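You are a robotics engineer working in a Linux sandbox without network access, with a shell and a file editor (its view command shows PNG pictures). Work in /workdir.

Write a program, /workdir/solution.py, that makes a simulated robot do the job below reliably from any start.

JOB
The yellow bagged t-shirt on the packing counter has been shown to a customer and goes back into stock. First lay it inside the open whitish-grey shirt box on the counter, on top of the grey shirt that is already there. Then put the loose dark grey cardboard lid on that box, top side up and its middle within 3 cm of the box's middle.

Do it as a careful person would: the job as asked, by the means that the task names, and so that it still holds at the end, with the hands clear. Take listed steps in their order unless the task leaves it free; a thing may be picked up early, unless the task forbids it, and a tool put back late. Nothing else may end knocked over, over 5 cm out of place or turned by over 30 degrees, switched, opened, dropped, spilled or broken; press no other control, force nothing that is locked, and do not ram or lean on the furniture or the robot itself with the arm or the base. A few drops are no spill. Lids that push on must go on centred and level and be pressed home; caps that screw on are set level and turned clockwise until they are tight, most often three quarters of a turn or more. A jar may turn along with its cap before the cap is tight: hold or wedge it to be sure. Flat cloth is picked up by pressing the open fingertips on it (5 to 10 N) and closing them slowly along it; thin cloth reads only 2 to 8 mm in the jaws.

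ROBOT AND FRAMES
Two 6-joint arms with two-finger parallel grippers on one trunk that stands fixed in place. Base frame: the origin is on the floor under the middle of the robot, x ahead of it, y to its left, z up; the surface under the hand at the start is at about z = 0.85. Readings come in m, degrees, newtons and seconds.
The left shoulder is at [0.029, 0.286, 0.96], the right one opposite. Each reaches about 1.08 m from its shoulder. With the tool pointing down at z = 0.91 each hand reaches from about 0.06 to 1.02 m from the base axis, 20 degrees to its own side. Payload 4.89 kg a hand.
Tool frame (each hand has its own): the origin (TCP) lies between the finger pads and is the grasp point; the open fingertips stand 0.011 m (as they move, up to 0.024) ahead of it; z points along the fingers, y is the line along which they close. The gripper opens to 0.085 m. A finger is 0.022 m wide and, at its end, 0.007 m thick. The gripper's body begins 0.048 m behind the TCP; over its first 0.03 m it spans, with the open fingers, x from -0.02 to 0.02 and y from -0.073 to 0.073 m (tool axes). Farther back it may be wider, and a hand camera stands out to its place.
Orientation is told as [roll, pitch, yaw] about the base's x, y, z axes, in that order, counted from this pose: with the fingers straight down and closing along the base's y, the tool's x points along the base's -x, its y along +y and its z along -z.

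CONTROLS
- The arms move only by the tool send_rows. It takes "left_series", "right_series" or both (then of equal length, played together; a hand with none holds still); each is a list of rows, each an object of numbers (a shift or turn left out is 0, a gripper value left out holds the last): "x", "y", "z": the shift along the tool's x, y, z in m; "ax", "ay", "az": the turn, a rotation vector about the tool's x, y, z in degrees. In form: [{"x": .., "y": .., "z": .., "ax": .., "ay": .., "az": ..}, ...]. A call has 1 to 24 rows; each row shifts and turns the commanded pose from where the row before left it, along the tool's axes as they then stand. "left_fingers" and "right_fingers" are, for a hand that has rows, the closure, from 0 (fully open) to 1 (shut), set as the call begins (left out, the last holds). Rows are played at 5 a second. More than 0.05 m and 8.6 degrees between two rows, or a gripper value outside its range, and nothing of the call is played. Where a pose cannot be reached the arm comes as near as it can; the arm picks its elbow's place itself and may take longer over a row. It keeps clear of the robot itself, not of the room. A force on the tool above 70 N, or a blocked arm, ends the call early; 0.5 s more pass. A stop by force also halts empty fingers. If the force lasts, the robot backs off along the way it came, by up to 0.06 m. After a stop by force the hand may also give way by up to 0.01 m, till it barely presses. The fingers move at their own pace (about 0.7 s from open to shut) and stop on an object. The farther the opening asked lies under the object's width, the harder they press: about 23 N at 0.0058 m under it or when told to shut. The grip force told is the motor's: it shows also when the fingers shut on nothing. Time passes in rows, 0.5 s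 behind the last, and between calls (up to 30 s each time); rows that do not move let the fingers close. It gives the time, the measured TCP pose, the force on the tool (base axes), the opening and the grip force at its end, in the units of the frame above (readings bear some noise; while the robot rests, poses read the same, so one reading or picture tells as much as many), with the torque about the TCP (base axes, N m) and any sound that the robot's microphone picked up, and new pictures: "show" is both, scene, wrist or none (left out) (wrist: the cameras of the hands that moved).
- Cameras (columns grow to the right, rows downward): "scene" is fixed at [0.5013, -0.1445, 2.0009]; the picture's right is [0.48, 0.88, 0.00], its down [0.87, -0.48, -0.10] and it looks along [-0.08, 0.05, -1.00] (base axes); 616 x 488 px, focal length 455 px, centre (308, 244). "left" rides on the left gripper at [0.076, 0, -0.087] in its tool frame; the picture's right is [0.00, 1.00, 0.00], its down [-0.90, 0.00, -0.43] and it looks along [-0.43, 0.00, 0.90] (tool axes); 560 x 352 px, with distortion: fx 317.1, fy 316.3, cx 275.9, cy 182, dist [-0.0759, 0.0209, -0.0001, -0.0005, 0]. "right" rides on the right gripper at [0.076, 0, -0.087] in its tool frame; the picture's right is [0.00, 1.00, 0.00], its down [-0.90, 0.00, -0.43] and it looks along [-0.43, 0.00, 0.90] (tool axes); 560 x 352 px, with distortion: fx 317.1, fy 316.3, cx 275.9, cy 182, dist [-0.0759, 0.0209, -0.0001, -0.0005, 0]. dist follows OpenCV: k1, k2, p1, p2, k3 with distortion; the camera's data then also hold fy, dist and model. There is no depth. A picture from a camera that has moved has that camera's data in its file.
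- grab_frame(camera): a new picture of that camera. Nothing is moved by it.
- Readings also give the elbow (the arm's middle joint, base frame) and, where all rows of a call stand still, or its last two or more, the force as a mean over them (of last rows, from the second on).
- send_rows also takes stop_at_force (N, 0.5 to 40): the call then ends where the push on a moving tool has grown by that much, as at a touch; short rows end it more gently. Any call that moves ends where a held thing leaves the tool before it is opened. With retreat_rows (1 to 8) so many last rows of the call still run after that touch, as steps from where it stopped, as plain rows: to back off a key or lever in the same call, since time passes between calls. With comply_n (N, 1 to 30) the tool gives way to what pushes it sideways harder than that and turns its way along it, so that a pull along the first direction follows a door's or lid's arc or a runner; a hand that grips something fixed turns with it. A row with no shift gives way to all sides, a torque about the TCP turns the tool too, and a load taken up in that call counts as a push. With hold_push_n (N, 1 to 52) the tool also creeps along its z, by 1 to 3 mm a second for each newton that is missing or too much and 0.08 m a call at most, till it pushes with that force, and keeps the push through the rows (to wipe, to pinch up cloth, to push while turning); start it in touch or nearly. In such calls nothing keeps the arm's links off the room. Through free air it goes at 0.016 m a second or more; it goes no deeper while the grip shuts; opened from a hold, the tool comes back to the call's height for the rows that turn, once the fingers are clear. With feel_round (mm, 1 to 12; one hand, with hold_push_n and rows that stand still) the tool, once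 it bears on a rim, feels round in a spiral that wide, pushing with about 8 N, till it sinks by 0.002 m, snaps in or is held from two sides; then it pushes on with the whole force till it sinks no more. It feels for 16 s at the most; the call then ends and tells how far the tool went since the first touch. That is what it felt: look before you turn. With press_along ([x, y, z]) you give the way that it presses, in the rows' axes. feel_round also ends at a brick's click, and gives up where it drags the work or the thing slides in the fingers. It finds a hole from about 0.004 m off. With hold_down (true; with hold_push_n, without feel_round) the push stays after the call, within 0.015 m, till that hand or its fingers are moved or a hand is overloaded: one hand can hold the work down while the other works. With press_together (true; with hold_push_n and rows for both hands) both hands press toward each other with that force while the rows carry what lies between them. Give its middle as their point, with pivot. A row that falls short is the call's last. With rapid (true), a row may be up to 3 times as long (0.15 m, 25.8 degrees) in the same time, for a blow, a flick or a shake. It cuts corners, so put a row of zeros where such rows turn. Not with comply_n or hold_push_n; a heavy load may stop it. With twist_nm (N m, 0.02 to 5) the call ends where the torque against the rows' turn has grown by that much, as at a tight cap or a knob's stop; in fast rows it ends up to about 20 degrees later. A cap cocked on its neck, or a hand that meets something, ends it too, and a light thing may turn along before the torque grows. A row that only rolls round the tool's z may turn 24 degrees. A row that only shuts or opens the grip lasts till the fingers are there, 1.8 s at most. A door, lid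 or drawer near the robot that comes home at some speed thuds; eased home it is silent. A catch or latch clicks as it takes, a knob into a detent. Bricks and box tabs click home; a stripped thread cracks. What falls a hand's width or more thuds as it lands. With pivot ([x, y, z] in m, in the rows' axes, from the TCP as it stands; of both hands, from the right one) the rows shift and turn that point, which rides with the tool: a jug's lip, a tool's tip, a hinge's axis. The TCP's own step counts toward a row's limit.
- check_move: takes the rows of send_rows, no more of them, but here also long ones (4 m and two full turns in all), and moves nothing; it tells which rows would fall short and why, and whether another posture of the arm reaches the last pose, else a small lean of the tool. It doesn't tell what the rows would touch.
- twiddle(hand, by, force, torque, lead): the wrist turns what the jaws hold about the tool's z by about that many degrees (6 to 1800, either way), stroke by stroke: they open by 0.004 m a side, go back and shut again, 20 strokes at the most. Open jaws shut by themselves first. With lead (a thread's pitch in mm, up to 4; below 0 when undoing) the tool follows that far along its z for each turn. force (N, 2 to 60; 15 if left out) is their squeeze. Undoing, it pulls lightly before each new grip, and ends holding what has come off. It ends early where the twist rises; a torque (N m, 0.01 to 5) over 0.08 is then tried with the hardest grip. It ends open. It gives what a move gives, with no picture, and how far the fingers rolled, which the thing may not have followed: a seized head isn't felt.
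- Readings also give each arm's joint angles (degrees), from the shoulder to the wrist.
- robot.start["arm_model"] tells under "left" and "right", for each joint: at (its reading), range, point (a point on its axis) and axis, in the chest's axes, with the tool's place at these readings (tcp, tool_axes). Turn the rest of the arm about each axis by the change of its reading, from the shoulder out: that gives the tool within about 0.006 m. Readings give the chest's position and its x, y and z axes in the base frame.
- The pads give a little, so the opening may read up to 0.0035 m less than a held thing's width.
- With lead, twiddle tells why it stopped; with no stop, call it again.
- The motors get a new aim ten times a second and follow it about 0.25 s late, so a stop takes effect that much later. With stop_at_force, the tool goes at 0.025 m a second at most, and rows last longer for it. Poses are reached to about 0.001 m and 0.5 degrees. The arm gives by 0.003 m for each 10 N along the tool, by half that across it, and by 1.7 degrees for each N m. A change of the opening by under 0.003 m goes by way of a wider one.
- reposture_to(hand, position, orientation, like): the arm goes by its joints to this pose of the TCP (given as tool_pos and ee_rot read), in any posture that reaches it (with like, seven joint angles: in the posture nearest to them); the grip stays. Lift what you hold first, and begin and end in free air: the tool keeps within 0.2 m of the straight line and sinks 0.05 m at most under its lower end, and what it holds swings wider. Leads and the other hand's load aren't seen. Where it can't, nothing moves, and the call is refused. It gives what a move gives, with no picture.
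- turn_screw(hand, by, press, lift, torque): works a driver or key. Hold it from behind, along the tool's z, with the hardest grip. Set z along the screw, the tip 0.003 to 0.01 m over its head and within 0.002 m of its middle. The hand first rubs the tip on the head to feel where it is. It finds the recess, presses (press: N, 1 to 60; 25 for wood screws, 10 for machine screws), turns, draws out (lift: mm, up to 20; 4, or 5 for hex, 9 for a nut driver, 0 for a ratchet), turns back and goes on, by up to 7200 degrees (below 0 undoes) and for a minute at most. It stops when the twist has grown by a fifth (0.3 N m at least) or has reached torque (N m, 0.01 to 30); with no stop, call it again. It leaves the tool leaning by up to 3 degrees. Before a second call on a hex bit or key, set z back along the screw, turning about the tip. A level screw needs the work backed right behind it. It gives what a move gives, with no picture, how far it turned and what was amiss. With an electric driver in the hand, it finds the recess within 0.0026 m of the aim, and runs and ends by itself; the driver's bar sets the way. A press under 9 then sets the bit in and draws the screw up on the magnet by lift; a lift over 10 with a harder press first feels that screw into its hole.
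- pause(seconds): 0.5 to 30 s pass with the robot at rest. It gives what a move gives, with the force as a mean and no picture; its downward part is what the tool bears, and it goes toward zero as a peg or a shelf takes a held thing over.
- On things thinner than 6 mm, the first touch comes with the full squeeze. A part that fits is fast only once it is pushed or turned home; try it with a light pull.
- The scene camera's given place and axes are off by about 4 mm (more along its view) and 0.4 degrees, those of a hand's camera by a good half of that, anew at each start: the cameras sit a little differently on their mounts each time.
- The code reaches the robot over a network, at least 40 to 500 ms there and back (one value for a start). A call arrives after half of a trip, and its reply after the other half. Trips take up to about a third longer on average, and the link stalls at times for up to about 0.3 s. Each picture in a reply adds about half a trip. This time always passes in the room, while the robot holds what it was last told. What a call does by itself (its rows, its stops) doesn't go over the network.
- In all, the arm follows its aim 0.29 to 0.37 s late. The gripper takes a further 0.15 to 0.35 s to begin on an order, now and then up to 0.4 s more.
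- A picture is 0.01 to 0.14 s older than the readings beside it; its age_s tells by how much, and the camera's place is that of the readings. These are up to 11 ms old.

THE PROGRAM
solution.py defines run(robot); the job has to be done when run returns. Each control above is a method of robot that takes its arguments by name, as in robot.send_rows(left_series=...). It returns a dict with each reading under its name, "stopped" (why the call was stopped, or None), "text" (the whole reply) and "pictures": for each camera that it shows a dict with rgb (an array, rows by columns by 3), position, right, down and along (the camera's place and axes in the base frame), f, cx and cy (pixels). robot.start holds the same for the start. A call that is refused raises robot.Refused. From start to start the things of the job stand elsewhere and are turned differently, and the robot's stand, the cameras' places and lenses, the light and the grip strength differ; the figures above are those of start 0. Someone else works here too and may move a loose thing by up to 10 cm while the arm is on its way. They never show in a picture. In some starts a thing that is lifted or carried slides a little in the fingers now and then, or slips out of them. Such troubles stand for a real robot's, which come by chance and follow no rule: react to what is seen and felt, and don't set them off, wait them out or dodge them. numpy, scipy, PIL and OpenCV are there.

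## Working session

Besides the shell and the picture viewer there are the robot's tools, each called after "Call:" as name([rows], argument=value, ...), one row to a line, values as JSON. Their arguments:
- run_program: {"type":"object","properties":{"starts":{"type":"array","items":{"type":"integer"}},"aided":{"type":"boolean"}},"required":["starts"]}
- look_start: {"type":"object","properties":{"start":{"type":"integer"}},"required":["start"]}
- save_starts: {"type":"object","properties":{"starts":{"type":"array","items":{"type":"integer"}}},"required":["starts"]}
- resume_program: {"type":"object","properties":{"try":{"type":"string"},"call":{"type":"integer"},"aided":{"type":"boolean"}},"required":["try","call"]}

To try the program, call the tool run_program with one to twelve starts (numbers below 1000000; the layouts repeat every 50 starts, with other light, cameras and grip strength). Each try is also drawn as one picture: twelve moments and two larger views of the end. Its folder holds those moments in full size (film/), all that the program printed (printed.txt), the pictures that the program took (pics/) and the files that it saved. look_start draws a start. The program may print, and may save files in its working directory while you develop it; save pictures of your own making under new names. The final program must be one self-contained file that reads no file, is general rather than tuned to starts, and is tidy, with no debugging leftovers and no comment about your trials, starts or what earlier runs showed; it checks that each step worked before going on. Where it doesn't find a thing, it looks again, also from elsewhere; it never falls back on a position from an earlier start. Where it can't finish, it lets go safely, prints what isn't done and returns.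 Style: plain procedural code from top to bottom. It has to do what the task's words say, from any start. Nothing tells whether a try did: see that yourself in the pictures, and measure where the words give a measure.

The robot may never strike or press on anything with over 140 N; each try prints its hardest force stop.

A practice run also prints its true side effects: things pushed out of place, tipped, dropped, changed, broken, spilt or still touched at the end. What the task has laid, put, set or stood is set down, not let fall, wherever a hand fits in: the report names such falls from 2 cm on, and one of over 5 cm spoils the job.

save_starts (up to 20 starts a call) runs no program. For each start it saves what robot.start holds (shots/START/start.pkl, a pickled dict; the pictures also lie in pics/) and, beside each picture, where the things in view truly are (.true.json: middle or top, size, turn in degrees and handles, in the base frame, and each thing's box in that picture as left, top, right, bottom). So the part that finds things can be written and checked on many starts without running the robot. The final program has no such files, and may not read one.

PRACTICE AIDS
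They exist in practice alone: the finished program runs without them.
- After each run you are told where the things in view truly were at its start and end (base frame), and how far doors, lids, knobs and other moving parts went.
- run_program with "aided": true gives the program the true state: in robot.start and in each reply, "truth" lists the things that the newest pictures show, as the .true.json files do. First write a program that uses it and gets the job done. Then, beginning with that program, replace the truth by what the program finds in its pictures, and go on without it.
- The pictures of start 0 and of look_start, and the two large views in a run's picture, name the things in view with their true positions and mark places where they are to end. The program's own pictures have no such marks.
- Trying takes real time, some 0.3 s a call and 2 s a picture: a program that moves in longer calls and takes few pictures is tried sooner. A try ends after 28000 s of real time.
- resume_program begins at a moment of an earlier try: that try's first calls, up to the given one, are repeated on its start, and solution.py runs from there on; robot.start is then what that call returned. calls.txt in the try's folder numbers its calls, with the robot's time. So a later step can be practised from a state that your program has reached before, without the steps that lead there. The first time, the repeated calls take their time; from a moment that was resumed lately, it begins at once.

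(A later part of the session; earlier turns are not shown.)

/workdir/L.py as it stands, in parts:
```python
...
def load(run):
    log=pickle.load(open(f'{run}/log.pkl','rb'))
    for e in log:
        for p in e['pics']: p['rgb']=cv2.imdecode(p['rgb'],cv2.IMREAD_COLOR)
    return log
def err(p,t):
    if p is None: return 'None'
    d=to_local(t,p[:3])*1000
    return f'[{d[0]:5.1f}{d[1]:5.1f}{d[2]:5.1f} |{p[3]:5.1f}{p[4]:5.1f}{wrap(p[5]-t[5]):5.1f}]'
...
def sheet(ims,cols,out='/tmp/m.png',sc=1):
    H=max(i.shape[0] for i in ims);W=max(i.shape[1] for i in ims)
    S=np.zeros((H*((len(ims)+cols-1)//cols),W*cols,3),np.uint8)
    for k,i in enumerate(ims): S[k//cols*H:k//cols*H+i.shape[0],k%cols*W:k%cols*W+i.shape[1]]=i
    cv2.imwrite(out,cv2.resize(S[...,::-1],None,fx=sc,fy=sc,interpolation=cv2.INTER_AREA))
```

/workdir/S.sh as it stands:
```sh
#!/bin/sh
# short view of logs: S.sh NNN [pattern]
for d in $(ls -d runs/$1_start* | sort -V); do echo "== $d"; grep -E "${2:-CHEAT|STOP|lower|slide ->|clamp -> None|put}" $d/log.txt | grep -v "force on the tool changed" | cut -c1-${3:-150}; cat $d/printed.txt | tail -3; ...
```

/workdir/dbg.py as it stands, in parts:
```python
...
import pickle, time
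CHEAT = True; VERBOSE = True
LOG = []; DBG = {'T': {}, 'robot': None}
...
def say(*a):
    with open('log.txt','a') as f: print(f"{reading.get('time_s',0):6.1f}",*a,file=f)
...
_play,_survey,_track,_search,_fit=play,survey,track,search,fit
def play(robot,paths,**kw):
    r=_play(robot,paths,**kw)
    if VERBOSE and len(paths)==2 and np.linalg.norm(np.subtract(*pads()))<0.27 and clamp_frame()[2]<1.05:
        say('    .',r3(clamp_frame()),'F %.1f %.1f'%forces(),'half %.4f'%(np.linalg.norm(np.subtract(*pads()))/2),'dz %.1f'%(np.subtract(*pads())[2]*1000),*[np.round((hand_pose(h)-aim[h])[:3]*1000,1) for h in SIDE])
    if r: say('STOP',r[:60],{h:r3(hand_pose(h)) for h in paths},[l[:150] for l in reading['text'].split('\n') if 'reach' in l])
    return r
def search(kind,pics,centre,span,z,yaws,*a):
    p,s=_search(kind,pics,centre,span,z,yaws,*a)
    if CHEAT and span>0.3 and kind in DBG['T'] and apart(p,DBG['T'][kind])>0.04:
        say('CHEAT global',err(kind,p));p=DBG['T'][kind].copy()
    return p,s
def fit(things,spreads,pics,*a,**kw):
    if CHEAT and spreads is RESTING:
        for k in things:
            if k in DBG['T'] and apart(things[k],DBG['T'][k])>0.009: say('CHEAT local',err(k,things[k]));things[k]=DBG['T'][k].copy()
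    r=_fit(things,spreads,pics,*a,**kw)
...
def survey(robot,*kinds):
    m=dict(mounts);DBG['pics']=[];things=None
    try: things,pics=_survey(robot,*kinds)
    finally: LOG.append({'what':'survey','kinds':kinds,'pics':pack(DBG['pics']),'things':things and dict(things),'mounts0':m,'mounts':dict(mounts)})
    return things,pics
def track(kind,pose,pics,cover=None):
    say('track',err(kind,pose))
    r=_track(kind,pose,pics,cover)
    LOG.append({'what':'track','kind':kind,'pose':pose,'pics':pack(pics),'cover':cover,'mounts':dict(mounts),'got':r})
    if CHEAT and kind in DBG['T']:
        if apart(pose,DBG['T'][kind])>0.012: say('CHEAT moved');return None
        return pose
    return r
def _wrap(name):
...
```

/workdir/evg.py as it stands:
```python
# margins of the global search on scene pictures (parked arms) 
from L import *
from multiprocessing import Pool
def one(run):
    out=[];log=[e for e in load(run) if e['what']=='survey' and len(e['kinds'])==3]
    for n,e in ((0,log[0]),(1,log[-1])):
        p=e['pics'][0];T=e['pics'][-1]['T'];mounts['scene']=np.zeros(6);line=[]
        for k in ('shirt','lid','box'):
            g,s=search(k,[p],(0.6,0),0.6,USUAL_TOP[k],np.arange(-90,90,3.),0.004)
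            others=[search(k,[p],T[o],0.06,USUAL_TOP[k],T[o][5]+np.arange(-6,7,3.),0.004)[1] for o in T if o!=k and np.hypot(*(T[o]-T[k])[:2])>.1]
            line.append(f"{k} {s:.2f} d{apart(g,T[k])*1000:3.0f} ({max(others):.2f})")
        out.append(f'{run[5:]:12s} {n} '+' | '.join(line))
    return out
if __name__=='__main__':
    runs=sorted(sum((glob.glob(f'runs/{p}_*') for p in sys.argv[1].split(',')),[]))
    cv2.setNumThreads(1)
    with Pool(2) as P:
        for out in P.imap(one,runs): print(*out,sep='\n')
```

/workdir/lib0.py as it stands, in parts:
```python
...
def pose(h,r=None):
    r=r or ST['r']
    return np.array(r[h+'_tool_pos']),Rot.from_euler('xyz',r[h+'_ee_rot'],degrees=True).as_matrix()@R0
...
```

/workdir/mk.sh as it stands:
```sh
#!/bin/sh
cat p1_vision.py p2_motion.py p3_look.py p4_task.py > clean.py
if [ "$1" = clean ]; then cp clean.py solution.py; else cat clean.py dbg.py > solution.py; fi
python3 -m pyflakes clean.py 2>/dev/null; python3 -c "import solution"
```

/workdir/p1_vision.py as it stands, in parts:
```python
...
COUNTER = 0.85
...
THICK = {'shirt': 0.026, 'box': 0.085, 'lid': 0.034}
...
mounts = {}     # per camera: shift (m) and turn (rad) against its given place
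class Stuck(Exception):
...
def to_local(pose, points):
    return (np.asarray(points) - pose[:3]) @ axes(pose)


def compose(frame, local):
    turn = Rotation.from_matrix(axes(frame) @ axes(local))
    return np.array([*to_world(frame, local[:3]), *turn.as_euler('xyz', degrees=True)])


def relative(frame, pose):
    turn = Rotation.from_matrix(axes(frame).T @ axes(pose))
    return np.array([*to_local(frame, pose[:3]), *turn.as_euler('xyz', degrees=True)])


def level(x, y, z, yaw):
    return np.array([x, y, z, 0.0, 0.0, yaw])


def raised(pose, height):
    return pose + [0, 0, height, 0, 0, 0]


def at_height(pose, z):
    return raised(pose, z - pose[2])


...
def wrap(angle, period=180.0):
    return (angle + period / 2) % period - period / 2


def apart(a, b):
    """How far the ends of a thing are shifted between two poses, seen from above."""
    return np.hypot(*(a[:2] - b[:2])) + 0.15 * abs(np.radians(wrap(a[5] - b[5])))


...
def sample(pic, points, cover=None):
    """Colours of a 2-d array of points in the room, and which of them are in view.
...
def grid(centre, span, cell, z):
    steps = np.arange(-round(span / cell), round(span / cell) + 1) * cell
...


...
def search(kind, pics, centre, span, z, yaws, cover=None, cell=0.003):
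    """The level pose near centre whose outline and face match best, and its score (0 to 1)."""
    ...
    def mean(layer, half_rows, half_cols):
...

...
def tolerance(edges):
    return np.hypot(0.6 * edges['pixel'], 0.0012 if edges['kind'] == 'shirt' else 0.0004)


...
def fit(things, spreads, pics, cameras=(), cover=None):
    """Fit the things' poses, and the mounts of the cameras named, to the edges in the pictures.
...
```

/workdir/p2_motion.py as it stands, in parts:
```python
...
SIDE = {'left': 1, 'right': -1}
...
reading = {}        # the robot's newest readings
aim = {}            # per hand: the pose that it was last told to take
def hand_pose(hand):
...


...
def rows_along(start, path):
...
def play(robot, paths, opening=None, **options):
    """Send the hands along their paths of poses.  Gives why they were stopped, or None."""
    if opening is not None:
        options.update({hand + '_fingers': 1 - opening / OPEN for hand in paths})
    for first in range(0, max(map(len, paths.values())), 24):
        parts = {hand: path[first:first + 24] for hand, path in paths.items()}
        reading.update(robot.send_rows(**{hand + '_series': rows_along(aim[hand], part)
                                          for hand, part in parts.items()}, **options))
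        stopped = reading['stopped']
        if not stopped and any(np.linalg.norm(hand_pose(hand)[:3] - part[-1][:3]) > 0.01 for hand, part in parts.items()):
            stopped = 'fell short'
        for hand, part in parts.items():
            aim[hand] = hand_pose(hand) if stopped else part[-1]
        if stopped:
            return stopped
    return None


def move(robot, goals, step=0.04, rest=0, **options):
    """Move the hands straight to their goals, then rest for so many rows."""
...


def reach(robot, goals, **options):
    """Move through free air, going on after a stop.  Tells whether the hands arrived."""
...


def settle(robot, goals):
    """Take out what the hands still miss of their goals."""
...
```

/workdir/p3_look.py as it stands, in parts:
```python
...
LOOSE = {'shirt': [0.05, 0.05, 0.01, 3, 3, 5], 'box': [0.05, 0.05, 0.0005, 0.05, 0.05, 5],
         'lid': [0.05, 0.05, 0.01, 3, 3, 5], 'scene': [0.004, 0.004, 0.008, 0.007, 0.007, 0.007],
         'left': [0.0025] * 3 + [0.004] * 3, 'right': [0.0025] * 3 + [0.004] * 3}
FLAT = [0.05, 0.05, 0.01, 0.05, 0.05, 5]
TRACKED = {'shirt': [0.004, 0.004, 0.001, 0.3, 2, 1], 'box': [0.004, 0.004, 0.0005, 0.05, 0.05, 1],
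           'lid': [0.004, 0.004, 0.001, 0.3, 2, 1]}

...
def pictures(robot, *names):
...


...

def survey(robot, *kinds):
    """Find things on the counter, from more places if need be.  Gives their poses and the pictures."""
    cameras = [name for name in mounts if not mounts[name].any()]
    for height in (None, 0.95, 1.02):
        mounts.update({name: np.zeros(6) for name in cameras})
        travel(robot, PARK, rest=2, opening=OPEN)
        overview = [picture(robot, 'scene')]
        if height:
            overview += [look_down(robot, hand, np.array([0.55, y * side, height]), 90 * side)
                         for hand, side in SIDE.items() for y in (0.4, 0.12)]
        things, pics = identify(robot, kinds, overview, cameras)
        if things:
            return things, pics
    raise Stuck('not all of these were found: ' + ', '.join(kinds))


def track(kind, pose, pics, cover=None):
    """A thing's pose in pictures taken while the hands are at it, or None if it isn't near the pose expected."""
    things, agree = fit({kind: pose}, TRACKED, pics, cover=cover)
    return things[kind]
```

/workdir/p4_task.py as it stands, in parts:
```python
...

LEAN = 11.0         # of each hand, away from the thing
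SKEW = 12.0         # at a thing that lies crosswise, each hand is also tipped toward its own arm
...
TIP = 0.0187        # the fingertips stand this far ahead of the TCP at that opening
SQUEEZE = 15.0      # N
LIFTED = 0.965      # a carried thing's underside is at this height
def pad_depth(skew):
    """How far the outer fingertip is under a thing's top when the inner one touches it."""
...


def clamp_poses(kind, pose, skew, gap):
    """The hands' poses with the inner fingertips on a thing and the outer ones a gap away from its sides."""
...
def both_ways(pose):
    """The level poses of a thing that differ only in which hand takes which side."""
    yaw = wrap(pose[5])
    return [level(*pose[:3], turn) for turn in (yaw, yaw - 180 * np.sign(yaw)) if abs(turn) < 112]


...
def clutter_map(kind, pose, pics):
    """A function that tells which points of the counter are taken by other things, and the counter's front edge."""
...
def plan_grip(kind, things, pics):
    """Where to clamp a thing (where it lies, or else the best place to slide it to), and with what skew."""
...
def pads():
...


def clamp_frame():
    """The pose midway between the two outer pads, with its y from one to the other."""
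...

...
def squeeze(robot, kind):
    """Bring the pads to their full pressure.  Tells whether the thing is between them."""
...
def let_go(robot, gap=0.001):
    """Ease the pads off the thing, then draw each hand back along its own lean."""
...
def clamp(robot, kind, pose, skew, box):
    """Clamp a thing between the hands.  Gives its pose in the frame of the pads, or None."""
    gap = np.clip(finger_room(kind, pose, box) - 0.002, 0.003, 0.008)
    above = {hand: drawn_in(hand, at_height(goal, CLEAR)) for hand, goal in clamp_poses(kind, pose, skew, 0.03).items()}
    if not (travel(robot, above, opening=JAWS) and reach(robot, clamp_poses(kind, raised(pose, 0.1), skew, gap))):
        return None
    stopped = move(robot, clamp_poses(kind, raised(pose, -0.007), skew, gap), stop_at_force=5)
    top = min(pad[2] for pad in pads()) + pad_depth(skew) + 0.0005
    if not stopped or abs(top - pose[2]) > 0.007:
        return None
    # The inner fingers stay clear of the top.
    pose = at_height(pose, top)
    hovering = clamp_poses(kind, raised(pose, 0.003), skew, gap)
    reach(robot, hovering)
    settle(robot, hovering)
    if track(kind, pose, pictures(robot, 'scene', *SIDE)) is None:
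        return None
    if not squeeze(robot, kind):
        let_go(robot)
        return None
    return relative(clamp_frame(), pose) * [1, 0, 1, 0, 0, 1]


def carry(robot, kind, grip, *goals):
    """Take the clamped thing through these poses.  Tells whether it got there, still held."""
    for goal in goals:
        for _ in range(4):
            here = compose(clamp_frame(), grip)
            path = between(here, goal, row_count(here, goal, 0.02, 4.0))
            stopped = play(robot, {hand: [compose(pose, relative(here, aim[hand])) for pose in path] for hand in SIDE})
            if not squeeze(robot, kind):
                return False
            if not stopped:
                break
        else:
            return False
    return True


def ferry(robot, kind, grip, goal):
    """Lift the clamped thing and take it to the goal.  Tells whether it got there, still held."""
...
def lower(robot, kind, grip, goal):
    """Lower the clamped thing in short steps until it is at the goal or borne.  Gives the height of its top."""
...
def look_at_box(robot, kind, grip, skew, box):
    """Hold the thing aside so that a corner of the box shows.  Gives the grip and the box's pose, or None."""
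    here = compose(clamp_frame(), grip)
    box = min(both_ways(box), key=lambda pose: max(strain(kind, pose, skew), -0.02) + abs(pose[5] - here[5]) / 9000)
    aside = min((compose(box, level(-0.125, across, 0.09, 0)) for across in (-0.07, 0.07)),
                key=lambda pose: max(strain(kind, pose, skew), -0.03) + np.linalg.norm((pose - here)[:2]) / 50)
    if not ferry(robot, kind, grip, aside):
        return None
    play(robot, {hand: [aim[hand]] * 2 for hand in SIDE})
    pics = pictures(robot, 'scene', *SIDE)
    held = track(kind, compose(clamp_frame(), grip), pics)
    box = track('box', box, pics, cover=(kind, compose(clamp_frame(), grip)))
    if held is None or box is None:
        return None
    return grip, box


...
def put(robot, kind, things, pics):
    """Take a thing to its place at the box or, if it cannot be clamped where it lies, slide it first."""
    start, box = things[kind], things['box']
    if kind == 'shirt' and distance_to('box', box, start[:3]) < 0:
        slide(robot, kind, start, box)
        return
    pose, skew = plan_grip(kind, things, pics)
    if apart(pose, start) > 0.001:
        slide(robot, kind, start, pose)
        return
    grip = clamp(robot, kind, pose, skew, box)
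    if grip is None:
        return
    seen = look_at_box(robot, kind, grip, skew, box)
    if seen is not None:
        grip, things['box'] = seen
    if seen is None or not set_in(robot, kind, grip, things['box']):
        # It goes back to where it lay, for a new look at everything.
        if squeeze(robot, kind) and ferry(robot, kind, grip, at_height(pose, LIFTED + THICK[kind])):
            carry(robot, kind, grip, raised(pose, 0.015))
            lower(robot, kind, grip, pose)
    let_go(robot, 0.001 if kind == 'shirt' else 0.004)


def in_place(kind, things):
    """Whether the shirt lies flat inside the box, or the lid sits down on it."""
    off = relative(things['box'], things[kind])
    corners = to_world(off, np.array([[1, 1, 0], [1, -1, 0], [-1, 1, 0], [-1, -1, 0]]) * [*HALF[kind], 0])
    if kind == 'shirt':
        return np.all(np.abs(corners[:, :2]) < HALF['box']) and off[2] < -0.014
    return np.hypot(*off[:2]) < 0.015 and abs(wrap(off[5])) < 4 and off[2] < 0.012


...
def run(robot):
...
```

View /tmp/m.png

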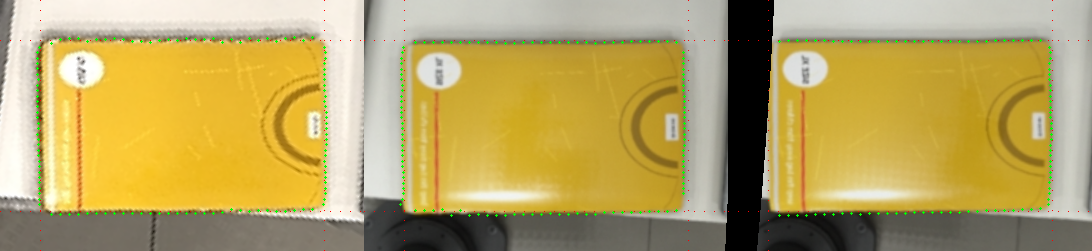

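```bash
cd /workdir && cat > /tmp/a.py <<'EOF'
import sys;sys.path.insert(0,'/workdir')
from L import *
e=load('runs/018_start2')[0];P=e['pics'];T=P[-1]['T']
for p in P: print(p['name'],np.round(p['position'],3),np.round(p['along'],2),p.get('age_s'))
for use in ([0,1,2],[1,2],[1],[2],[0]):
    mounts.update({k:np.zeros(6) for k in('scene','left','right')})
    th,ag=fit({'shirt':T['shirt']},{**LOOSE,'shirt':FLAT},[P[i] for i in use],['scene','left'] if len(use)>1 else [])
    print(use,err(th['shirt'],T['shirt']),ag,{k:np.round(v*1000,1).tolist() for k,v in mounts.items()})
for i in (3,4):
    mounts.update({k:np.zeros(6) for k in('scene','left','right')})
    th,ag=fit({'box':T['box']},LOOSE,[P[i]]);print(i,err(th['box'],T['box']),ag)
EOF
python3 /tmp/a.py
```

```text
scene [ 0.494 -0.09   2.006] [-0.05  0.09 -0.99] 0.047
left [0.436 0.378 1.284] [-0.   -0.15 -0.99] 0.029
left [0.435 0.378 1.285] [-0.    0.15 -0.99] 0.028
left [0.535 0.058 1.333] [-0.    0.15 -0.99] 0.047
right [0.535 0.062 1.334] [-0.   -0.15 -0.99] 0.035
right [ 0.538 -0.26   1.328] [-0.    0.15 -0.99] 0.021
right [ 0.537 -0.26   1.328] [ 0.   -0.15 -0.99] 0.046
[0, 1, 2] [ -2.4  1.7  1.3 |  0.0  0.0 -0.6] {'shirt': array([29, 30, 30, 30])} {'scene': [0.1, -1.7, 13.0, 3.2, 0.3, -3.5], 'left': [0.0, 0.2, -1.1, -2.2, 0.6, 0.9], 'right': [0.0, 0.0, 0.0, 0.0, 0.0, 0.0]}
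[1, 2] [ -2.4  1.7  0.1 | -0.0  0.0 -0.5] {'shirt': array([29, 30, 30, 30])} {'scene': [-0.0, 0.0, -0.0, 0.0, -0.0, -0.0], 'left': [0.0, 0.0, 0.0, -2.2, 0.7, 0.1], 'right': [0.0, 0.0, 0.0, 0.0, 0.0, 0.0]}
[1] [ -1.6  1.5 -1.0 | -0.0  0.0 -0.2] {'shirt': array([30, 30, 25, 30])} {'scene': [0.0, 0.0, 0.0, 0.0, 0.0, 0.0], 'left': [0.0, 0.0, 0.0, 0.0, 0.0, 0.0], 'right': [0.0, 0.0, 0.0, 0.0, 0.0, 0.0]}
[2] [ -4.1  1.4  2.6 | -0.0  0.0 -0.4] {'shirt': array([30,  0, 30, 30])} {'scene': [0.0, 0.0, 0.0, 0.0, 0.0, 0.0], 'left': [0.0, 0.0, 0.0, 0.0, 0.0, 0.0], 'right': [0.0, 0.0, 0.0, 0.0, 0.0, 0.0]}
[0] [-10.4 -3.0 16.5 |  0.0  0.0 -0.9] {'shirt': array([ 7,  0, 29, 29])} {'scene': [0.0, 0.0, 0.0, 0.0, 0.0, 0.0], 'left': [0.0, 0.0, 0.0, 0.0, 0.0, 0.0], 'right': [0.0, 0.0, 0.0, 0.0, 0.0, 0.0]}
3 [ -0.2 -2.6  0.3 |  0.0 -0.0  0.1] {'box': array([20, 29, 28, 30])}
4 [  2.4  2.2 -1.0 |  0.0 -0.0  0.0] {'box': array([19, 27, 30, 27])}
```

```bash
cd /workdir && python3 - <<'EOF'
s=open('/workdir/p3_look.py').read()
a=s.index("def track(")
s=s[:a]+'''def track(kind, pose, pics, cover=None):
    """A thing's pose in pictures taken while the hands are at it, or None if it isn't near the pose expected."""
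    near, near_score = search(kind, pics, pose, 0.007, pose[2], pose[5] + np.arange(-1, 1.1), cover)
    _, wide_score = search(kind, pics, pose, 0.11, pose[2], pose[5] + np.arange(-15, 16, 3), cover)
    things, agree = fit({kind: pose}, TRACKED, pics, cover=cover)
    return near, near_score, wide_score, things[kind], agree[kind]
'''
s=s.replace("""TRACKED = {'shirt': [0.004, 0.004, 0.001, 0.3, 2, 1], 'box': [0.004, 0.004, 0.0005, 0.05, 0.05, 1],
           'lid': [0.004, 0.004, 0.001, 0.3, 2, 1]}""","TRACKED = [0.004, 0.004, 0.0005, 0.05, 0.05, 1]")
s=s.replace("fit({kind: pose}, TRACKED,","fit({kind: pose}, {kind: TRACKED},")
open('/workdir/p3_look.py','w').write(s)
s=open('/workdir/p1_vision.py').read()
s=s.replace("0.0012 if edges['kind'] == 'shirt' else 0.0004)","0.0004 if edges['kind'] == 'box' else 0.0011)")
open('/workdir/p1_vision.py','w').write(s)
EOF
./mk.sh; cat > evt.py <<'EOF'
from L import *
from multiprocessing import Pool
def one(run):
    out=[];log=load(run);rng=np.random.default_rng(len(run)+int(run[-1]))
    for n,e in enumerate(log):
        if e['what']!='track' or 'T' not in e['pics'][0]: continue
        mounts.update(e['mounts']);k=e['kind'];T=e['pics'][-1]['T'][k];pose=e['pose']
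        st='slide' if len(e['pics'])==2 else 'box' if k=='box' else 'held' if pose[2]>.97 else 'clamp'
        a=rng.uniform(0,6.28);d=rng.uniform(.02,.1)
        for name,off in (('true',[0,0]),('along',[rng.choice([-1,1])*rng.uniform(.015,.1),0]),('any',[d*np.cos(a),d*np.sin(a)])):
            p=compose(pose,level(*off,0,0));near,s0,s1,f,ag=track(k,p,e['pics'],e['cover'])
            out.append((run[5:],k,st,name,apart(p,T),s0,s1,to_local(T,f[:3])*1000,wrap(f[5]-T[5]),ag,to_local(T,pose[:3])*1000))
    return out
if __name__=='__main__':
    runs=sorted(sum((glob.glob(f'runs/{p}*') for p in sys.argv[1].split(',')),[]))
    cv2.setNumThreads(1)
    with Pool(2) as P: R=sum(P.map(one,runs),[])
    pickle.dump(R,open('/tmp/R.pkl','wb'))
    np.set_printoptions(precision=2,suppress=True,linewidth=200)
    for k,st in sorted({(r[1],r[2]) for r in R}):
        G=[r for r in R if r[1:3]==(k,st)];g=[r for r in G if r[4]<.008];b=[r for r in G if r[4]>.012]
        print(k,st,len(g),len(b))
        print('  good score',np.sort([r[5] for r in g])[:5],'gain',np.sort([r[6]-r[5] for r in g])[-5:],'agree ends',np.sort([max(r[9][:2]) for r in g])[:5],'sides',np.sort([max(r[9][2:]) for r in g])[:5])
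        print('  bad  score',np.sort([r[5] for r in b])[-5:],'gain',np.sort([r[6]-r[5] for r in b])[:5],'min(ends,sides)',np.sort([min(max(r[9][:2]),max(r[9][2:])) for r in b])[-8:])
        E=np.array([[*r[7][:2],r[8]] for r in g]);E0=np.array([r[10][:2] for r in g]);print('  fit err rms',np.sqrt((E**2).mean(0)),'max',np.abs(E).max(0),'prior rms',np.sqrt((E0**2).mean(0)))
EOF
export OMP_NUM_THREADS=1 OPENBLAS_NUM_THREADS=1; time python3 evt.py 018,015
```

```text
box box 29 58
  good score [0.41 0.42 0.46 0.46 0.48] gain [0. 0. 0. 0. 0.] agree ends [16 17 19 20 21] sides [10 11 13 15 19]
  bad  score [0.52 0.52 0.55 0.56 0.57] gain [0.01 0.03 0.05 0.05 0.06] min(ends,sides) [20 21 21 23 23 24 26 28]
  fit err rms [1.08 0.82 0.48] max [2.11 1.83 1.19] prior rms [0.83 0.82]
lid clamp 14 28
  good score [0.7  0.7  0.73 0.74 0.75] gain [0. 0. 0. 0. 0.] agree ends [24 28 28 29 29] sides [24 25 27 27 28]
  bad  score [0.62 0.63 0.64 0.65 0.69] gain [0.08 0.09 0.12 0.12 0.16] min(ends,sides) [14 15 16 18 20 23 26 28]
  fit err rms [1.13 1.07 0.27] max [2.23 2.   0.52] prior rms [1.13 1.23]
lid held 14 28
  good score [0.5  0.51 0.56 0.57 0.58] gain [0. 0. 0. 0. 0.] agree ends [26 27 29 29 29] sides [19 23 23 24 24]
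  bad  score [0.53 0.53 0.55 0.56 0.57] gain [0.1  0.1  0.11 0.12 0.14] min(ends,sides) [18 19 19 20 20 20 21 22]
  fit err rms [1.29 1.2  0.4 ] max [2.47 2.89 0.65] prior rms [1.22 0.29]
lid slide 2 4
  good score [0.66 0.67] gain [0. 0.] agree ends [30 30] sides [29 29]
  bad  score [0.3  0.3  0.41 0.41] gain [0.25 0.26 0.37 0.38] min(ends,sides) [ 4  6  9 10]
  fit err rms [0.75 3.03 1.08] max [0.95 3.4  1.34] prior rms [0.56 2.25]
shirt clamp 17 34
  good score [0.46 0.55 0.55 0.56 0.57] gain [0.   0.   0.01 0.02 0.02] agree ends [14 21 24 28 29] sides [17 18 20 23 24]
  bad  score [0.48 0.5  0.53 0.53 0.6 ] gain [0.11 0.11 0.13 0.13 0.14] min(ends,sides) [ 6  8  8  9 13 18 24 25]
  fit err rms [1.95 0.85 0.3 ] max [4.46 1.96 0.65] prior rms [1.25 0.87]
shirt held 15 30
  good score [0.48 0.49 0.54 0.54 0.59] gain [-0.  0.  0.  0.  0.] agree ends [16 21 29 29 30] sides [13 13 17 17 17]
  bad  score [0.4  0.41 0.46 0.48 0.48] gain [0.14 0.15 0.2  0.2  0.22] min(ends,sides) [ 5  6  8  8 12 17 18 22]
  fit err rms [1.73 0.68 0.73] max [2.65 1.29 1.64] prior rms [1.38 0.29]
shirt slide 9 24
  good score [0.55 0.57 0.58 0.6  0.6 ] gain [-0. -0. -0. -0. -0.] agree ends [29 29 30 30 30] sides [21 29 29 30 30]
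  bad  score [0.43 0.46 0.48 0.56 0.57] gain [0.11 0.13 0.13 0.13 0.15] min(ends,sides) [ 6 10 10 22 22 23 29 29]
  fit err rms [1.9  1.19 0.48] max [4.02 1.71 1.  ] prior rms [1.5  0.79]
real	1m56.078s
user	3m22.944s
sys	0m3.425s
```

```bash
cd /workdir && python3 - <<'EOF'
s=open('/workdir/p3_look.py').read()
a=s.index("def track(")
s=s[:a]+'''def track(kind, pose, pics, cover=None):
    """A thing's pose in pictures taken while the hands are at it, or None if it isn't near the pose expected."""
    _, staying = search(kind, pics, pose, 0.007, pose[2], pose[5] + np.arange(-1, 2), cover)
    _, anywhere = search(kind, pics, pose, 0.11, pose[2], pose[5] + np.arange(-15, 16, 3), cover)
    if staying < max(anywhere - 0.04, 0.3):
        return None
    found = fit({kind: pose}, {kind: TRACKED}, pics, cover=cover)[0][kind]
    # These partial views are coarser than those from above, so only a clear shift counts.
    return found if np.hypot(*(found - pose)[:2]) > 0.004 else pose
'''
open('/workdir/p3_look.py','w').write(s)

s=open('/workdir/p2_motion.py').read()
s=s.replace('''        reading.update(robot.send_rows(**{hand + '_series': rows_along(aim[hand], part)
                                          for hand, part in parts.items()}, **options))
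''','''        series = {hand + '_series': rows_along(aim[hand], part) for hand, part in parts.items()}
        try:
            reading.update(robot.send_rows(**series, **options))
        except robot.Refused:
            return 'refused'
''')
s=s.replace('''        if not stopped and any(np.linalg.norm(hand_pose(hand)[:3] - part[-1][:3]) > 0.01 for hand, part in parts.items()):
''','''        if not stopped and max(np.linalg.norm((hand_pose(hand) - parts[hand][-1])[:3]) for hand in parts) > 0.014:
''')
open('/workdir/p2_motion.py','w').write(s)

s=open('/workdir/p4_task.py').read()
s=s.replace("LEAN = 11.0 ","LEAN = 12.0 ")
s=s.replace("SQUEEZE = 15.0 ","HOVER = 0.005       # the inner fingertips stay this far over a clamped thing\nSQUEEZE = 15.0 ")
s=s.replace('''    """The level poses of a thing that differ only in which hand takes which side."""
    yaw = wrap(pose[5])
    return [level(*pose[:3], turn) for turn in (yaw, yaw - 180 * np.sign(yaw)) if abs(turn) < 112]
''','''    """The poses of a thing that differ only in which hand takes which side."""
    poses = [compose(pose, level(0, 0, 0, turn)) for turn in (0, 180)]
    return [pose for pose in poses if abs(pose[5]) < 112]
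''')
a=s.index("    stopped = move(robot, clamp_poses(kind, raised(pose, -0.007)");b=s.index("def carry(")
s=s[:a]+'''    stopped = move(robot, clamp_poses(kind, raised(pose, -0.012), skew, gap), stop_at_force=5)
    higher = to_local(pose, pads())[:, 2].min() + pad_depth(skew) + 0.0005
    if not stopped or abs(higher) > 0.009:
        return None
    pose = raised(pose, higher)
    hovering = clamp_poses(kind, raised(pose, HOVER), skew, gap)
    reach(robot, hovering)
    settle(robot, hovering)
    pose = track(kind, pose, pictures(robot, 'scene', *SIDE))
    if pose is None:
        return None
    if not squeeze(robot, kind):
        let_go(robot)
        return None
    return relative(clamp_frame(), pose) * [1, 0, 1, 0, 0, 1]


'''+s[b:]
s=s.replace('''    if held is None or box is None:
        return None
    return grip, box
''','''    if held is None or box is None:
        return None
    return np.array([to_local(clamp_frame(), held[:3])[0], *grip[1:]]), box
''')
s=s.replace('''        if squeeze(robot, kind) and ferry(robot, kind, grip, at_height(pose, LIFTED + THICK[kind])):
            carry(robot, kind, grip, raised(pose, 0.015))
            lower(robot, kind, grip, pose)
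''','''        if squeeze(robot, kind):
            ferry(robot, kind, grip, level(*pose[:2], max(LIFTED + THICK[kind], pose[2]), pose[5]))
            lower(robot, kind, grip, at_height(compose(clamp_frame(), grip), COUNTER + THICK[kind]))
''')
s=s.replace("return np.hypot(*off[:2]) < 0.015 and","return np.hypot(*off[:2]) < 0.025 and")
open('/workdir/p4_task.py','w').write(s)

s=open('/workdir/dbg.py').read()
s=s.replace("CHEAT = True","CHEAT = False")
a=s.index("def search(");b=s.index("def survey(")
s=s[:a]+'''def search(kind,pics,centre,span,z,yaws,*a):
    p,s=_search(kind,pics,centre,span,z,yaws,*a)
    if span>0.1 or span<0.01: say('  search',span,err(kind,p),f'{s:.2f}')
    return p,s
def fit(things,spreads,pics,*a,**kw):
    r=_fit(things,spreads,pics,*a,**kw)
    say('  fit',*[err(k,p)+str(r[1][k]) for k,p in r[0].items()])
    return r
'''+s[b:]
s=s.replace("""    if CHEAT and kind in DBG['T']:
        if apart(pose,DBG['T'][kind])>0.012: say('CHEAT moved');return None
        return pose
""","""    if r is not pose: say('TRACK',kind,'MOVED' if r is None else 'shifted '+err(kind,r)+str(np.round(to_local(pose,r[:3])*1000,1)))
""")
s=s.replace("'dz %.1f'%(np.subtract(*pads())[2]*1000),","'dz %.1f'%(np.subtract(*pads())[2]*1000),'lean',*[round(abs(hand_pose(h)[3]),1) for h in SIDE],")
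s=s.replace("things,pics=_survey(robot,*kinds)\n","things,pics=_survey(robot,*kinds);say('SURVEY',len(DBG['pics']),*[err(k,p) for k,p in things.items()])\n")
open('/workdir/dbg.py','w').write(s)
EOF
sed -i 's/CHEAT|STOP|lower|slide ->|clamp -> None|put/TRACK|STOP|lower|slide ->|clamp -> None|box -> None|set_in -> False/' S.sh; ./mk.sh
```

```text
(no output)
```

Call:
run_program(starts=[10,53,1,6,8,9])

```text
start 10: the program ran to its end; ended at 395 s after 163 calls; force stops 0; side effects: none; picture: runs/019_start10/film.png
truly, at the start (base frame, m): bagged t-shirt middle [0.654, 0.299, 0.863], turned -5.0 degrees; dark-lidded Brindleshaw shirt box top [0.523, -0.02, 0.853], turned 79.0 degrees; dark-lidded Brindleshaw shirt box lid middle [0.53, -0.32, 0.908], turned 90.0 degrees; dark-lidded Brindleshaw shirt box middle [0.523, -0.02, 0.892], turned 79.0 degrees; black-marked Brivenn t-shirt carton middle [0.53, -0.32, 0.886], turned 90.0 degrees; bagged t-shirt middle [0.523, -0.02, 0.867], turned 79.0 degrees; cash box key middle [0.706, -0.459, 0.886], turned to 0.0 degrees (shut 0.0, open 90.0); lid middle [0.85, 0.2, 1.06], turned -90.0 degrees; cash box lid middle [0.791, -0.46, 0.913], turned to -0.0 degrees (shut 0.0, open 105.0)
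truly, at the end (base frame, m): dark-lidded Brindleshaw shirt box lid middle [0.523, -0.022, 0.92], turned 78.0 degrees; dark-lidded Brindleshaw shirt box middle [0.522, -0.021, 0.892], turned 79.0 degrees; shop scale tare button middle [0.507, -0.86, 0.914], slid to -0.0 (shut 0.0, open 0.002); handkerchief middle [0.529, 0.682, 0.863]; tabletop ironing board middle [0.53, 0.68, 0.856], turned 90.0 degrees
truly, parts that move: cash box key turns from 0 (shut) to 90 (open) degrees: 0 at the start, 0 to 0 on the way, 0 at the end; cash box lid turns from 0 (shut) to 105 (open) degrees: -0 at the start, -0 to -0 on the way, -0 at the end; top packing counter drawer slides from 0 (shut) to 488 (open) mm: 0 at the start, 0 to 0 on the way, 0 at the end; shop scale tare button slides from 0 (shut) to 2 (open) mm: -0 at the start, -0 to -0 on the way, -0 at the end
Done: the shirt is in the box and the lid is on.

start 53: the program ran to its end; ended at 404 s after 180 calls; force stops 0; side effects: none; picture: runs/019_start53/film.png
truly, at the start (base frame, m): bagged t-shirt middle [0.541, 0.28, 0.863], turned 90.0 degrees; dark-lidded Brindleshaw shirt box top [0.659, 0.008, 0.853], turned 75.0 degrees; dark-lidded Brindleshaw shirt box lid middle [0.58, -0.37, 0.908], turned 90.0 degrees; dark-lidded Brindleshaw shirt box middle [0.659, 0.008, 0.892], turned 75.0 degrees; black-marked Brivenn t-shirt carton middle [0.58, -0.37, 0.886], turned 90.0 degrees; bagged t-shirt middle [0.659, 0.008, 0.867], turned 75.0 degrees; lid middle [0.9, 0.15, 1.06], turned -90.0 degrees; ink pad middle [0.831, -0.27, 0.858], turned -90.0 degrees; water bottle middle [0.9, 0.15, 0.956], turned -90.0 degrees
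truly, at the end (base frame, m): dark-lidded Brindleshaw shirt box lid middle [0.659, 0.008, 0.92], turned 75.0 degrees; dark-lidded Brindleshaw shirt box middle [0.659, 0.008, 0.892], turned 75.0 degrees
truly, parts that move: cash box key turns from 0 (shut) to 90 (open) degrees: 0 at the start, 0 to 0 on the way, 0 at the end; cash box lid turns from 0 (shut) to 105 (open) degrees: -0 at the start, -0 to -0 on the way, -0 at the end; top packing counter drawer slides from 0 (shut) to 488 (open) mm: 0 at the start, 0 to 0 on the way, 0 at the end
Done: the shirt is in the box and the lid is on.

start 1: the program ran to its end; ended at 366 s after 155 calls; force stops 0; side effects: none; picture: runs/019_start1/film.png
truly, at the start (base frame, m): bagged t-shirt middle [0.455, 0.315, 0.863], turned 95.0 degrees; dark-lidded Brindleshaw shirt box top [0.598, 0.027, 0.853], turned 77.0 degrees; dark-lidded Brindleshaw shirt box lid middle [0.53, -0.32, 0.908], turned 90.0 degrees; dark-lidded Brindleshaw shirt box middle [0.598, 0.027, 0.892], turned 77.0 degrees; black-marked Brivenn t-shirt carton middle [0.53, -0.32, 0.886], turned 90.0 degrees; bagged t-shirt middle [0.598, 0.027, 0.867], turned 77.0 degrees; ink pad middle [0.754, -0.22, 0.858], turned -90.0 degrees; lid middle [0.85, 0.2, 1.06], turned -90.0 degrees; tape dispenser middle [0.86, -0.02, 0.886], turned -90.0 degrees
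truly, at the end (base frame, m): dark-lidded Brindleshaw shirt box lid middle [0.596, 0.028, 0.92], turned 77.0 degrees; dark-lidded Brindleshaw shirt box middle [0.598, 0.028, 0.892], turned 77.0 degrees; shop scale tare button middle [0.506, -0.86, 0.914], slid to -0.0 (shut 0.0, open 0.002); handkerchief middle [0.529, 0.682, 0.863]; tabletop ironing board middle [0.53, 0.68, 0.856], turned 90.0 degrees
truly, parts that move: cash box key turns from 0 (shut) to 90 (open) degrees: 0 at the start, 0 to 0 on the way, 0 at the end; cash box lid turns from 0 (shut) to 105 (open) degrees: -0 at the start, -0 to -0 on the way, -0 at the end; top packing counter drawer slides from 0 (shut) to 488 (open) mm: 0 at the start, 0 to 0 on the way, 0 at the end; shop scale tare button slides from 0 (shut) to 2 (open) mm: -0 at the start, -0 to -0 on the way, -0 at the end
Done: the shirt is in the box and the lid is on.

start 6: the program ran to its end; ended at 318 s after 128 calls; force stops 0; side effects: none; picture: runs/019_start6/film.png
truly, at the start (base frame, m): bagged t-shirt middle [0.581, 0.278, 0.863], turned 111.0 degrees; dark-lidded Brindleshaw shirt box top [0.672, -0.027, 0.853], turned -87.0 degrees; dark-lidded Brindleshaw shirt box lid middle [0.58, -0.32, 0.908], turned 90.0 degrees; dark-lidded Brindleshaw shirt box middle [0.672, -0.027, 0.892], turned -87.0 degrees; lid middle [0.9, 0.2, 1.06], turned -90.0 degrees; bagged t-shirt middle [0.672, -0.027, 0.867], turned -87.0 degrees; water bottle middle [0.9, 0.2, 0.956], turned -90.0 degrees
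truly, at the end (base frame, m): dark-lidded Brindleshaw shirt box lid middle [0.672, -0.028, 0.92], turned 92.0 degrees; dark-lidded Brindleshaw shirt box middle [0.672, -0.027, 0.892], turned -87.0 degrees
truly, parts that move: cash box key turns from 0 (shut) to 90 (open) degrees: 0 at the start, 0 to 0 on the way, 0 at the end; cash box lid turns from 0 (shut) to 105 (open) degrees: -0 at the start, -0 to -0 on the way, -0 at the end; top packing counter drawer slides from 0 (shut) to 488 (open) mm: 0 at the start, 0 to 0 on the way, 0 at the end
Done: the shirt is in the box and the lid is on.

start 8: the program ran to its end; ended at 299 s after 135 calls; force stops 0; side effects: none; picture: runs/019_start8/film.png
truly, at the start (base frame, m): bagged t-shirt middle [0.62, 0.181, 0.863], turned 70.0 degrees; dark-lidded Brindleshaw shirt box top [0.68, -0.085, 0.853], turned 90.0 degrees; dark-lidded Brindleshaw shirt box lid middle [0.63, -0.37, 0.908], turned 90.0 degrees; dark-lidded Brindleshaw shirt box middle [0.68, -0.085, 0.892], turned 90.0 degrees; black-marked Brivenn t-shirt carton middle [0.63, -0.37, 0.886], turned 90.0 degrees; bagged t-shirt middle [0.68, -0.085, 0.867], turned 90.0 degrees
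truly, at the end (base frame, m): dark-lidded Brindleshaw shirt box lid middle [0.679, -0.084, 0.92], turned 90.0 degrees; dark-lidded Brindleshaw shirt box middle [0.68, -0.084, 0.892], turned 90.0 degrees
truly, parts that move: cash box key turns from 0 (shut) to 90 (open) degrees: 0 at the start, 0 to 0 on the way, 0 at the end; cash box lid turns from 0 (shut) to 105 (open) degrees: -0 at the start, -0 to -0 on the way, -0 at the end
Done: the shirt is in the box and the lid is on.

start 9: the program ran to its end; ended at 465 s after 179 calls; force stops 0; side effects: none; picture: runs/019_start9/film.png
truly, at the start (base frame, m): bagged t-shirt middle [0.542, 0.401, 0.863], turned 76.0 degrees; dark-lidded Brindleshaw shirt box top [0.622, 0.059, 0.853], turned -97.0 degrees; dark-lidded Brindleshaw shirt box lid middle [0.58, -0.27, 0.908], turned 90.0 degrees; dark-lidded Brindleshaw shirt box middle [0.622, 0.059, 0.892], turned -97.0 degrees; black-marked Brivenn t-shirt carton middle [0.58, -0.27, 0.886], turned 90.0 degrees; bagged t-shirt middle [0.622, 0.059, 0.867], turned -97.0 degrees; lid middle [0.9, 0.25, 1.06], turned -90.0 degrees
truly, at the end (base frame, m): dark-lidded Brindleshaw shirt box lid middle [0.62, 0.058, 0.92], turned 83.0 degrees; dark-lidded Brindleshaw shirt box middle [0.621, 0.058, 0.892], turned -97.0 degrees; shop scale tare button middle [0.557, -0.81, 0.914], slid to -0.0 (shut 0.0, open 0.002)
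truly, parts that move: cash box key turns from 0 (shut) to 90 (open) degrees: 0 at the start, 0 to 0 on the way, 0 at the end; cash box lid turns from 0 (shut) to 105 (open) degrees: -0 at the start, -0 to -0 on the way, -0 at the end; shop scale tare button slides from 0 (shut) to 2 (open) mm: -0 at the start, -0 to -0 on the way, -0 at the end
Done: the shirt is in the box and the lid is on.
```

```bash
cd /workdir && cat > S.sh <<'EOF'
#!/bin/sh
# short view of logs: S.sh NNN [pattern] [width]
for d in $(ls -d runs/$1_start* | sort -V); do echo "== $d $(grep -c 'put ->' $d/log.txt) puts $(tail -1 $d/printed.txt | cut -c1-90)"; grep -E "${2:-TRACK|STOP|slide ->|clamp -> None|box -> None|set_in -> False|skew -?12}" $d/log.txt | grep -v "force on the tool changed" | cut -c1-${3:-110}; done
EOF
./S.sh 019 "TRACK|STOP|slide ->|clamp -> None|box -> None|set_in -> False|skew -?12|lower"
```

```text
== runs/019_start1 3 puts Done: the shirt is in the box and the lid is on.
  94.5 slide -> None F -2.0 8.1 half 0.5313
 219.5 lower -> 0.9133724602019825 F 13.5 -1.4 half 0.0877
 336.9 lower -> 0.9368761275101447 F 15.2 5.7 half 0.1171
== runs/019_start6 2 puts Done: the shirt is in the box and the lid is on.
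 151.5 lower -> 0.9134285756821088 F 15.3 -2.5 half 0.0875
 285.8 lower -> 0.9362939783475794 F 14.7 4.8 half 0.1170
== runs/019_start8 2 puts Done: the shirt is in the box and the lid is on.
 142.6 lower -> 0.9131353913173572 F 14.6 -1.6 half 0.0878
 269.8 lower -> 0.9361253385680597 F 15.4 6.9 half 0.1169
== runs/019_start9 4 puts Done: the shirt is in the box and the lid is on.
  90.5 clamp -> None F 0.7 2.0 half 0.0970
 179.4 slide -> None F -2.4 9.2 half 0.5512
 306.4 lower -> 0.9132621921154275 F 15.7 -2.5 half 0.0875
 433.8 lower -> 0.9353632326597451 F 14.7 1.4 half 0.1170
== runs/019_start10 3 puts Done: the shirt is in the box and the lid is on.
  54.8 plan_grip -> 0.6543 0.2986 0.8747 0.1 0.1 -95.3 skew -12.0 F -0.2 0.1 half 0.3701
  96.0 clamp -> None F -0.3 1.1 half 0.0964
 153.3 plan_grip -> 0.5727 0.2959 0.8747 0.0 0.1 -96.2 skew -12.0 F -0.2 -0.2 half 0.3701
 243.4 lower -> 0.9130760988099578 F 12.8 -1.5 half 0.0876
 366.0 lower -> 0.9367757364264673 F 17.5 6.3 half 0.1171
== runs/019_start53 4 puts Done: the shirt is in the box and the lid is on.
  87.1 slide -> None F -0.7 0.8 half 0.5121
 164.8 slide -> None F -2.3 8.8 half 0.5278
 269.5 lower -> 0.9128566366152295 F 13.5 -0.4 half 0.0876
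 377.0 lower -> 0.9369395761705736 F 14.7 6.7 half 0.1173
```

```bash
cd /workdir; cat > /tmp/a.py <<'EOF'
import sys;sys.path.insert(0,'/workdir')
from L import *
ims=[]
for run in ['runs/018_start2','runs/018_start36','runs/018_start10','runs/018_start0']:
    e=load(run)[0];mounts.update(e['mounts'])
    f,edge=clutter_map('shirt',e['things']['shirt'],e['pics']);print(run,edge,plan_grip('shirt',e['things'],e['pics']))
    P=grid((0.6,0),0.7,0.004,COUNTER);rgb,seen=sample(e['pics'][0],P);im=(rgb*seen[...,None]).astype(np.uint8)
    t=f(P.reshape(-1,3)).reshape(P.shape[:2])>0;im[t]=im[t]//2+np.array([120,0,0],np.uint8);im[np.abs(P[...,0]-edge)<.003]=(0,255,0)
    ims.append(im[::-1,::-1][60:280])
sheet(ims,2,sc=1.7)
EOF
python3 /tmp/a.py
```

```text
runs/018_start2 0.09499999999999997 (array([ 4.90103432e-01,  3.52707306e-01,  8.73979785e-01,  6.78651313e-02,
        6.05438115e-01, -9.43005855e+01]), np.float64(-12.0))
runs/018_start36 0.24999999999999994 (array([  0.48245119,   0.33193   ,   0.871512  ,  -0.35349574,
         1.37319384, -85.86985156]), np.float64(-12.0))
runs/018_start10 0.24 (array([  0.65422503,   0.29779618,   0.87174712,   0.61021305,
         0.9160631 , -95.49716494]), np.float64(-12.0))
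runs/018_start0 0.22999999999999998 (array([ 0.45251049,  0.30591831,  0.87472858,  3.12410289,  0.70965791,
       -0.76450426]), 0)
```

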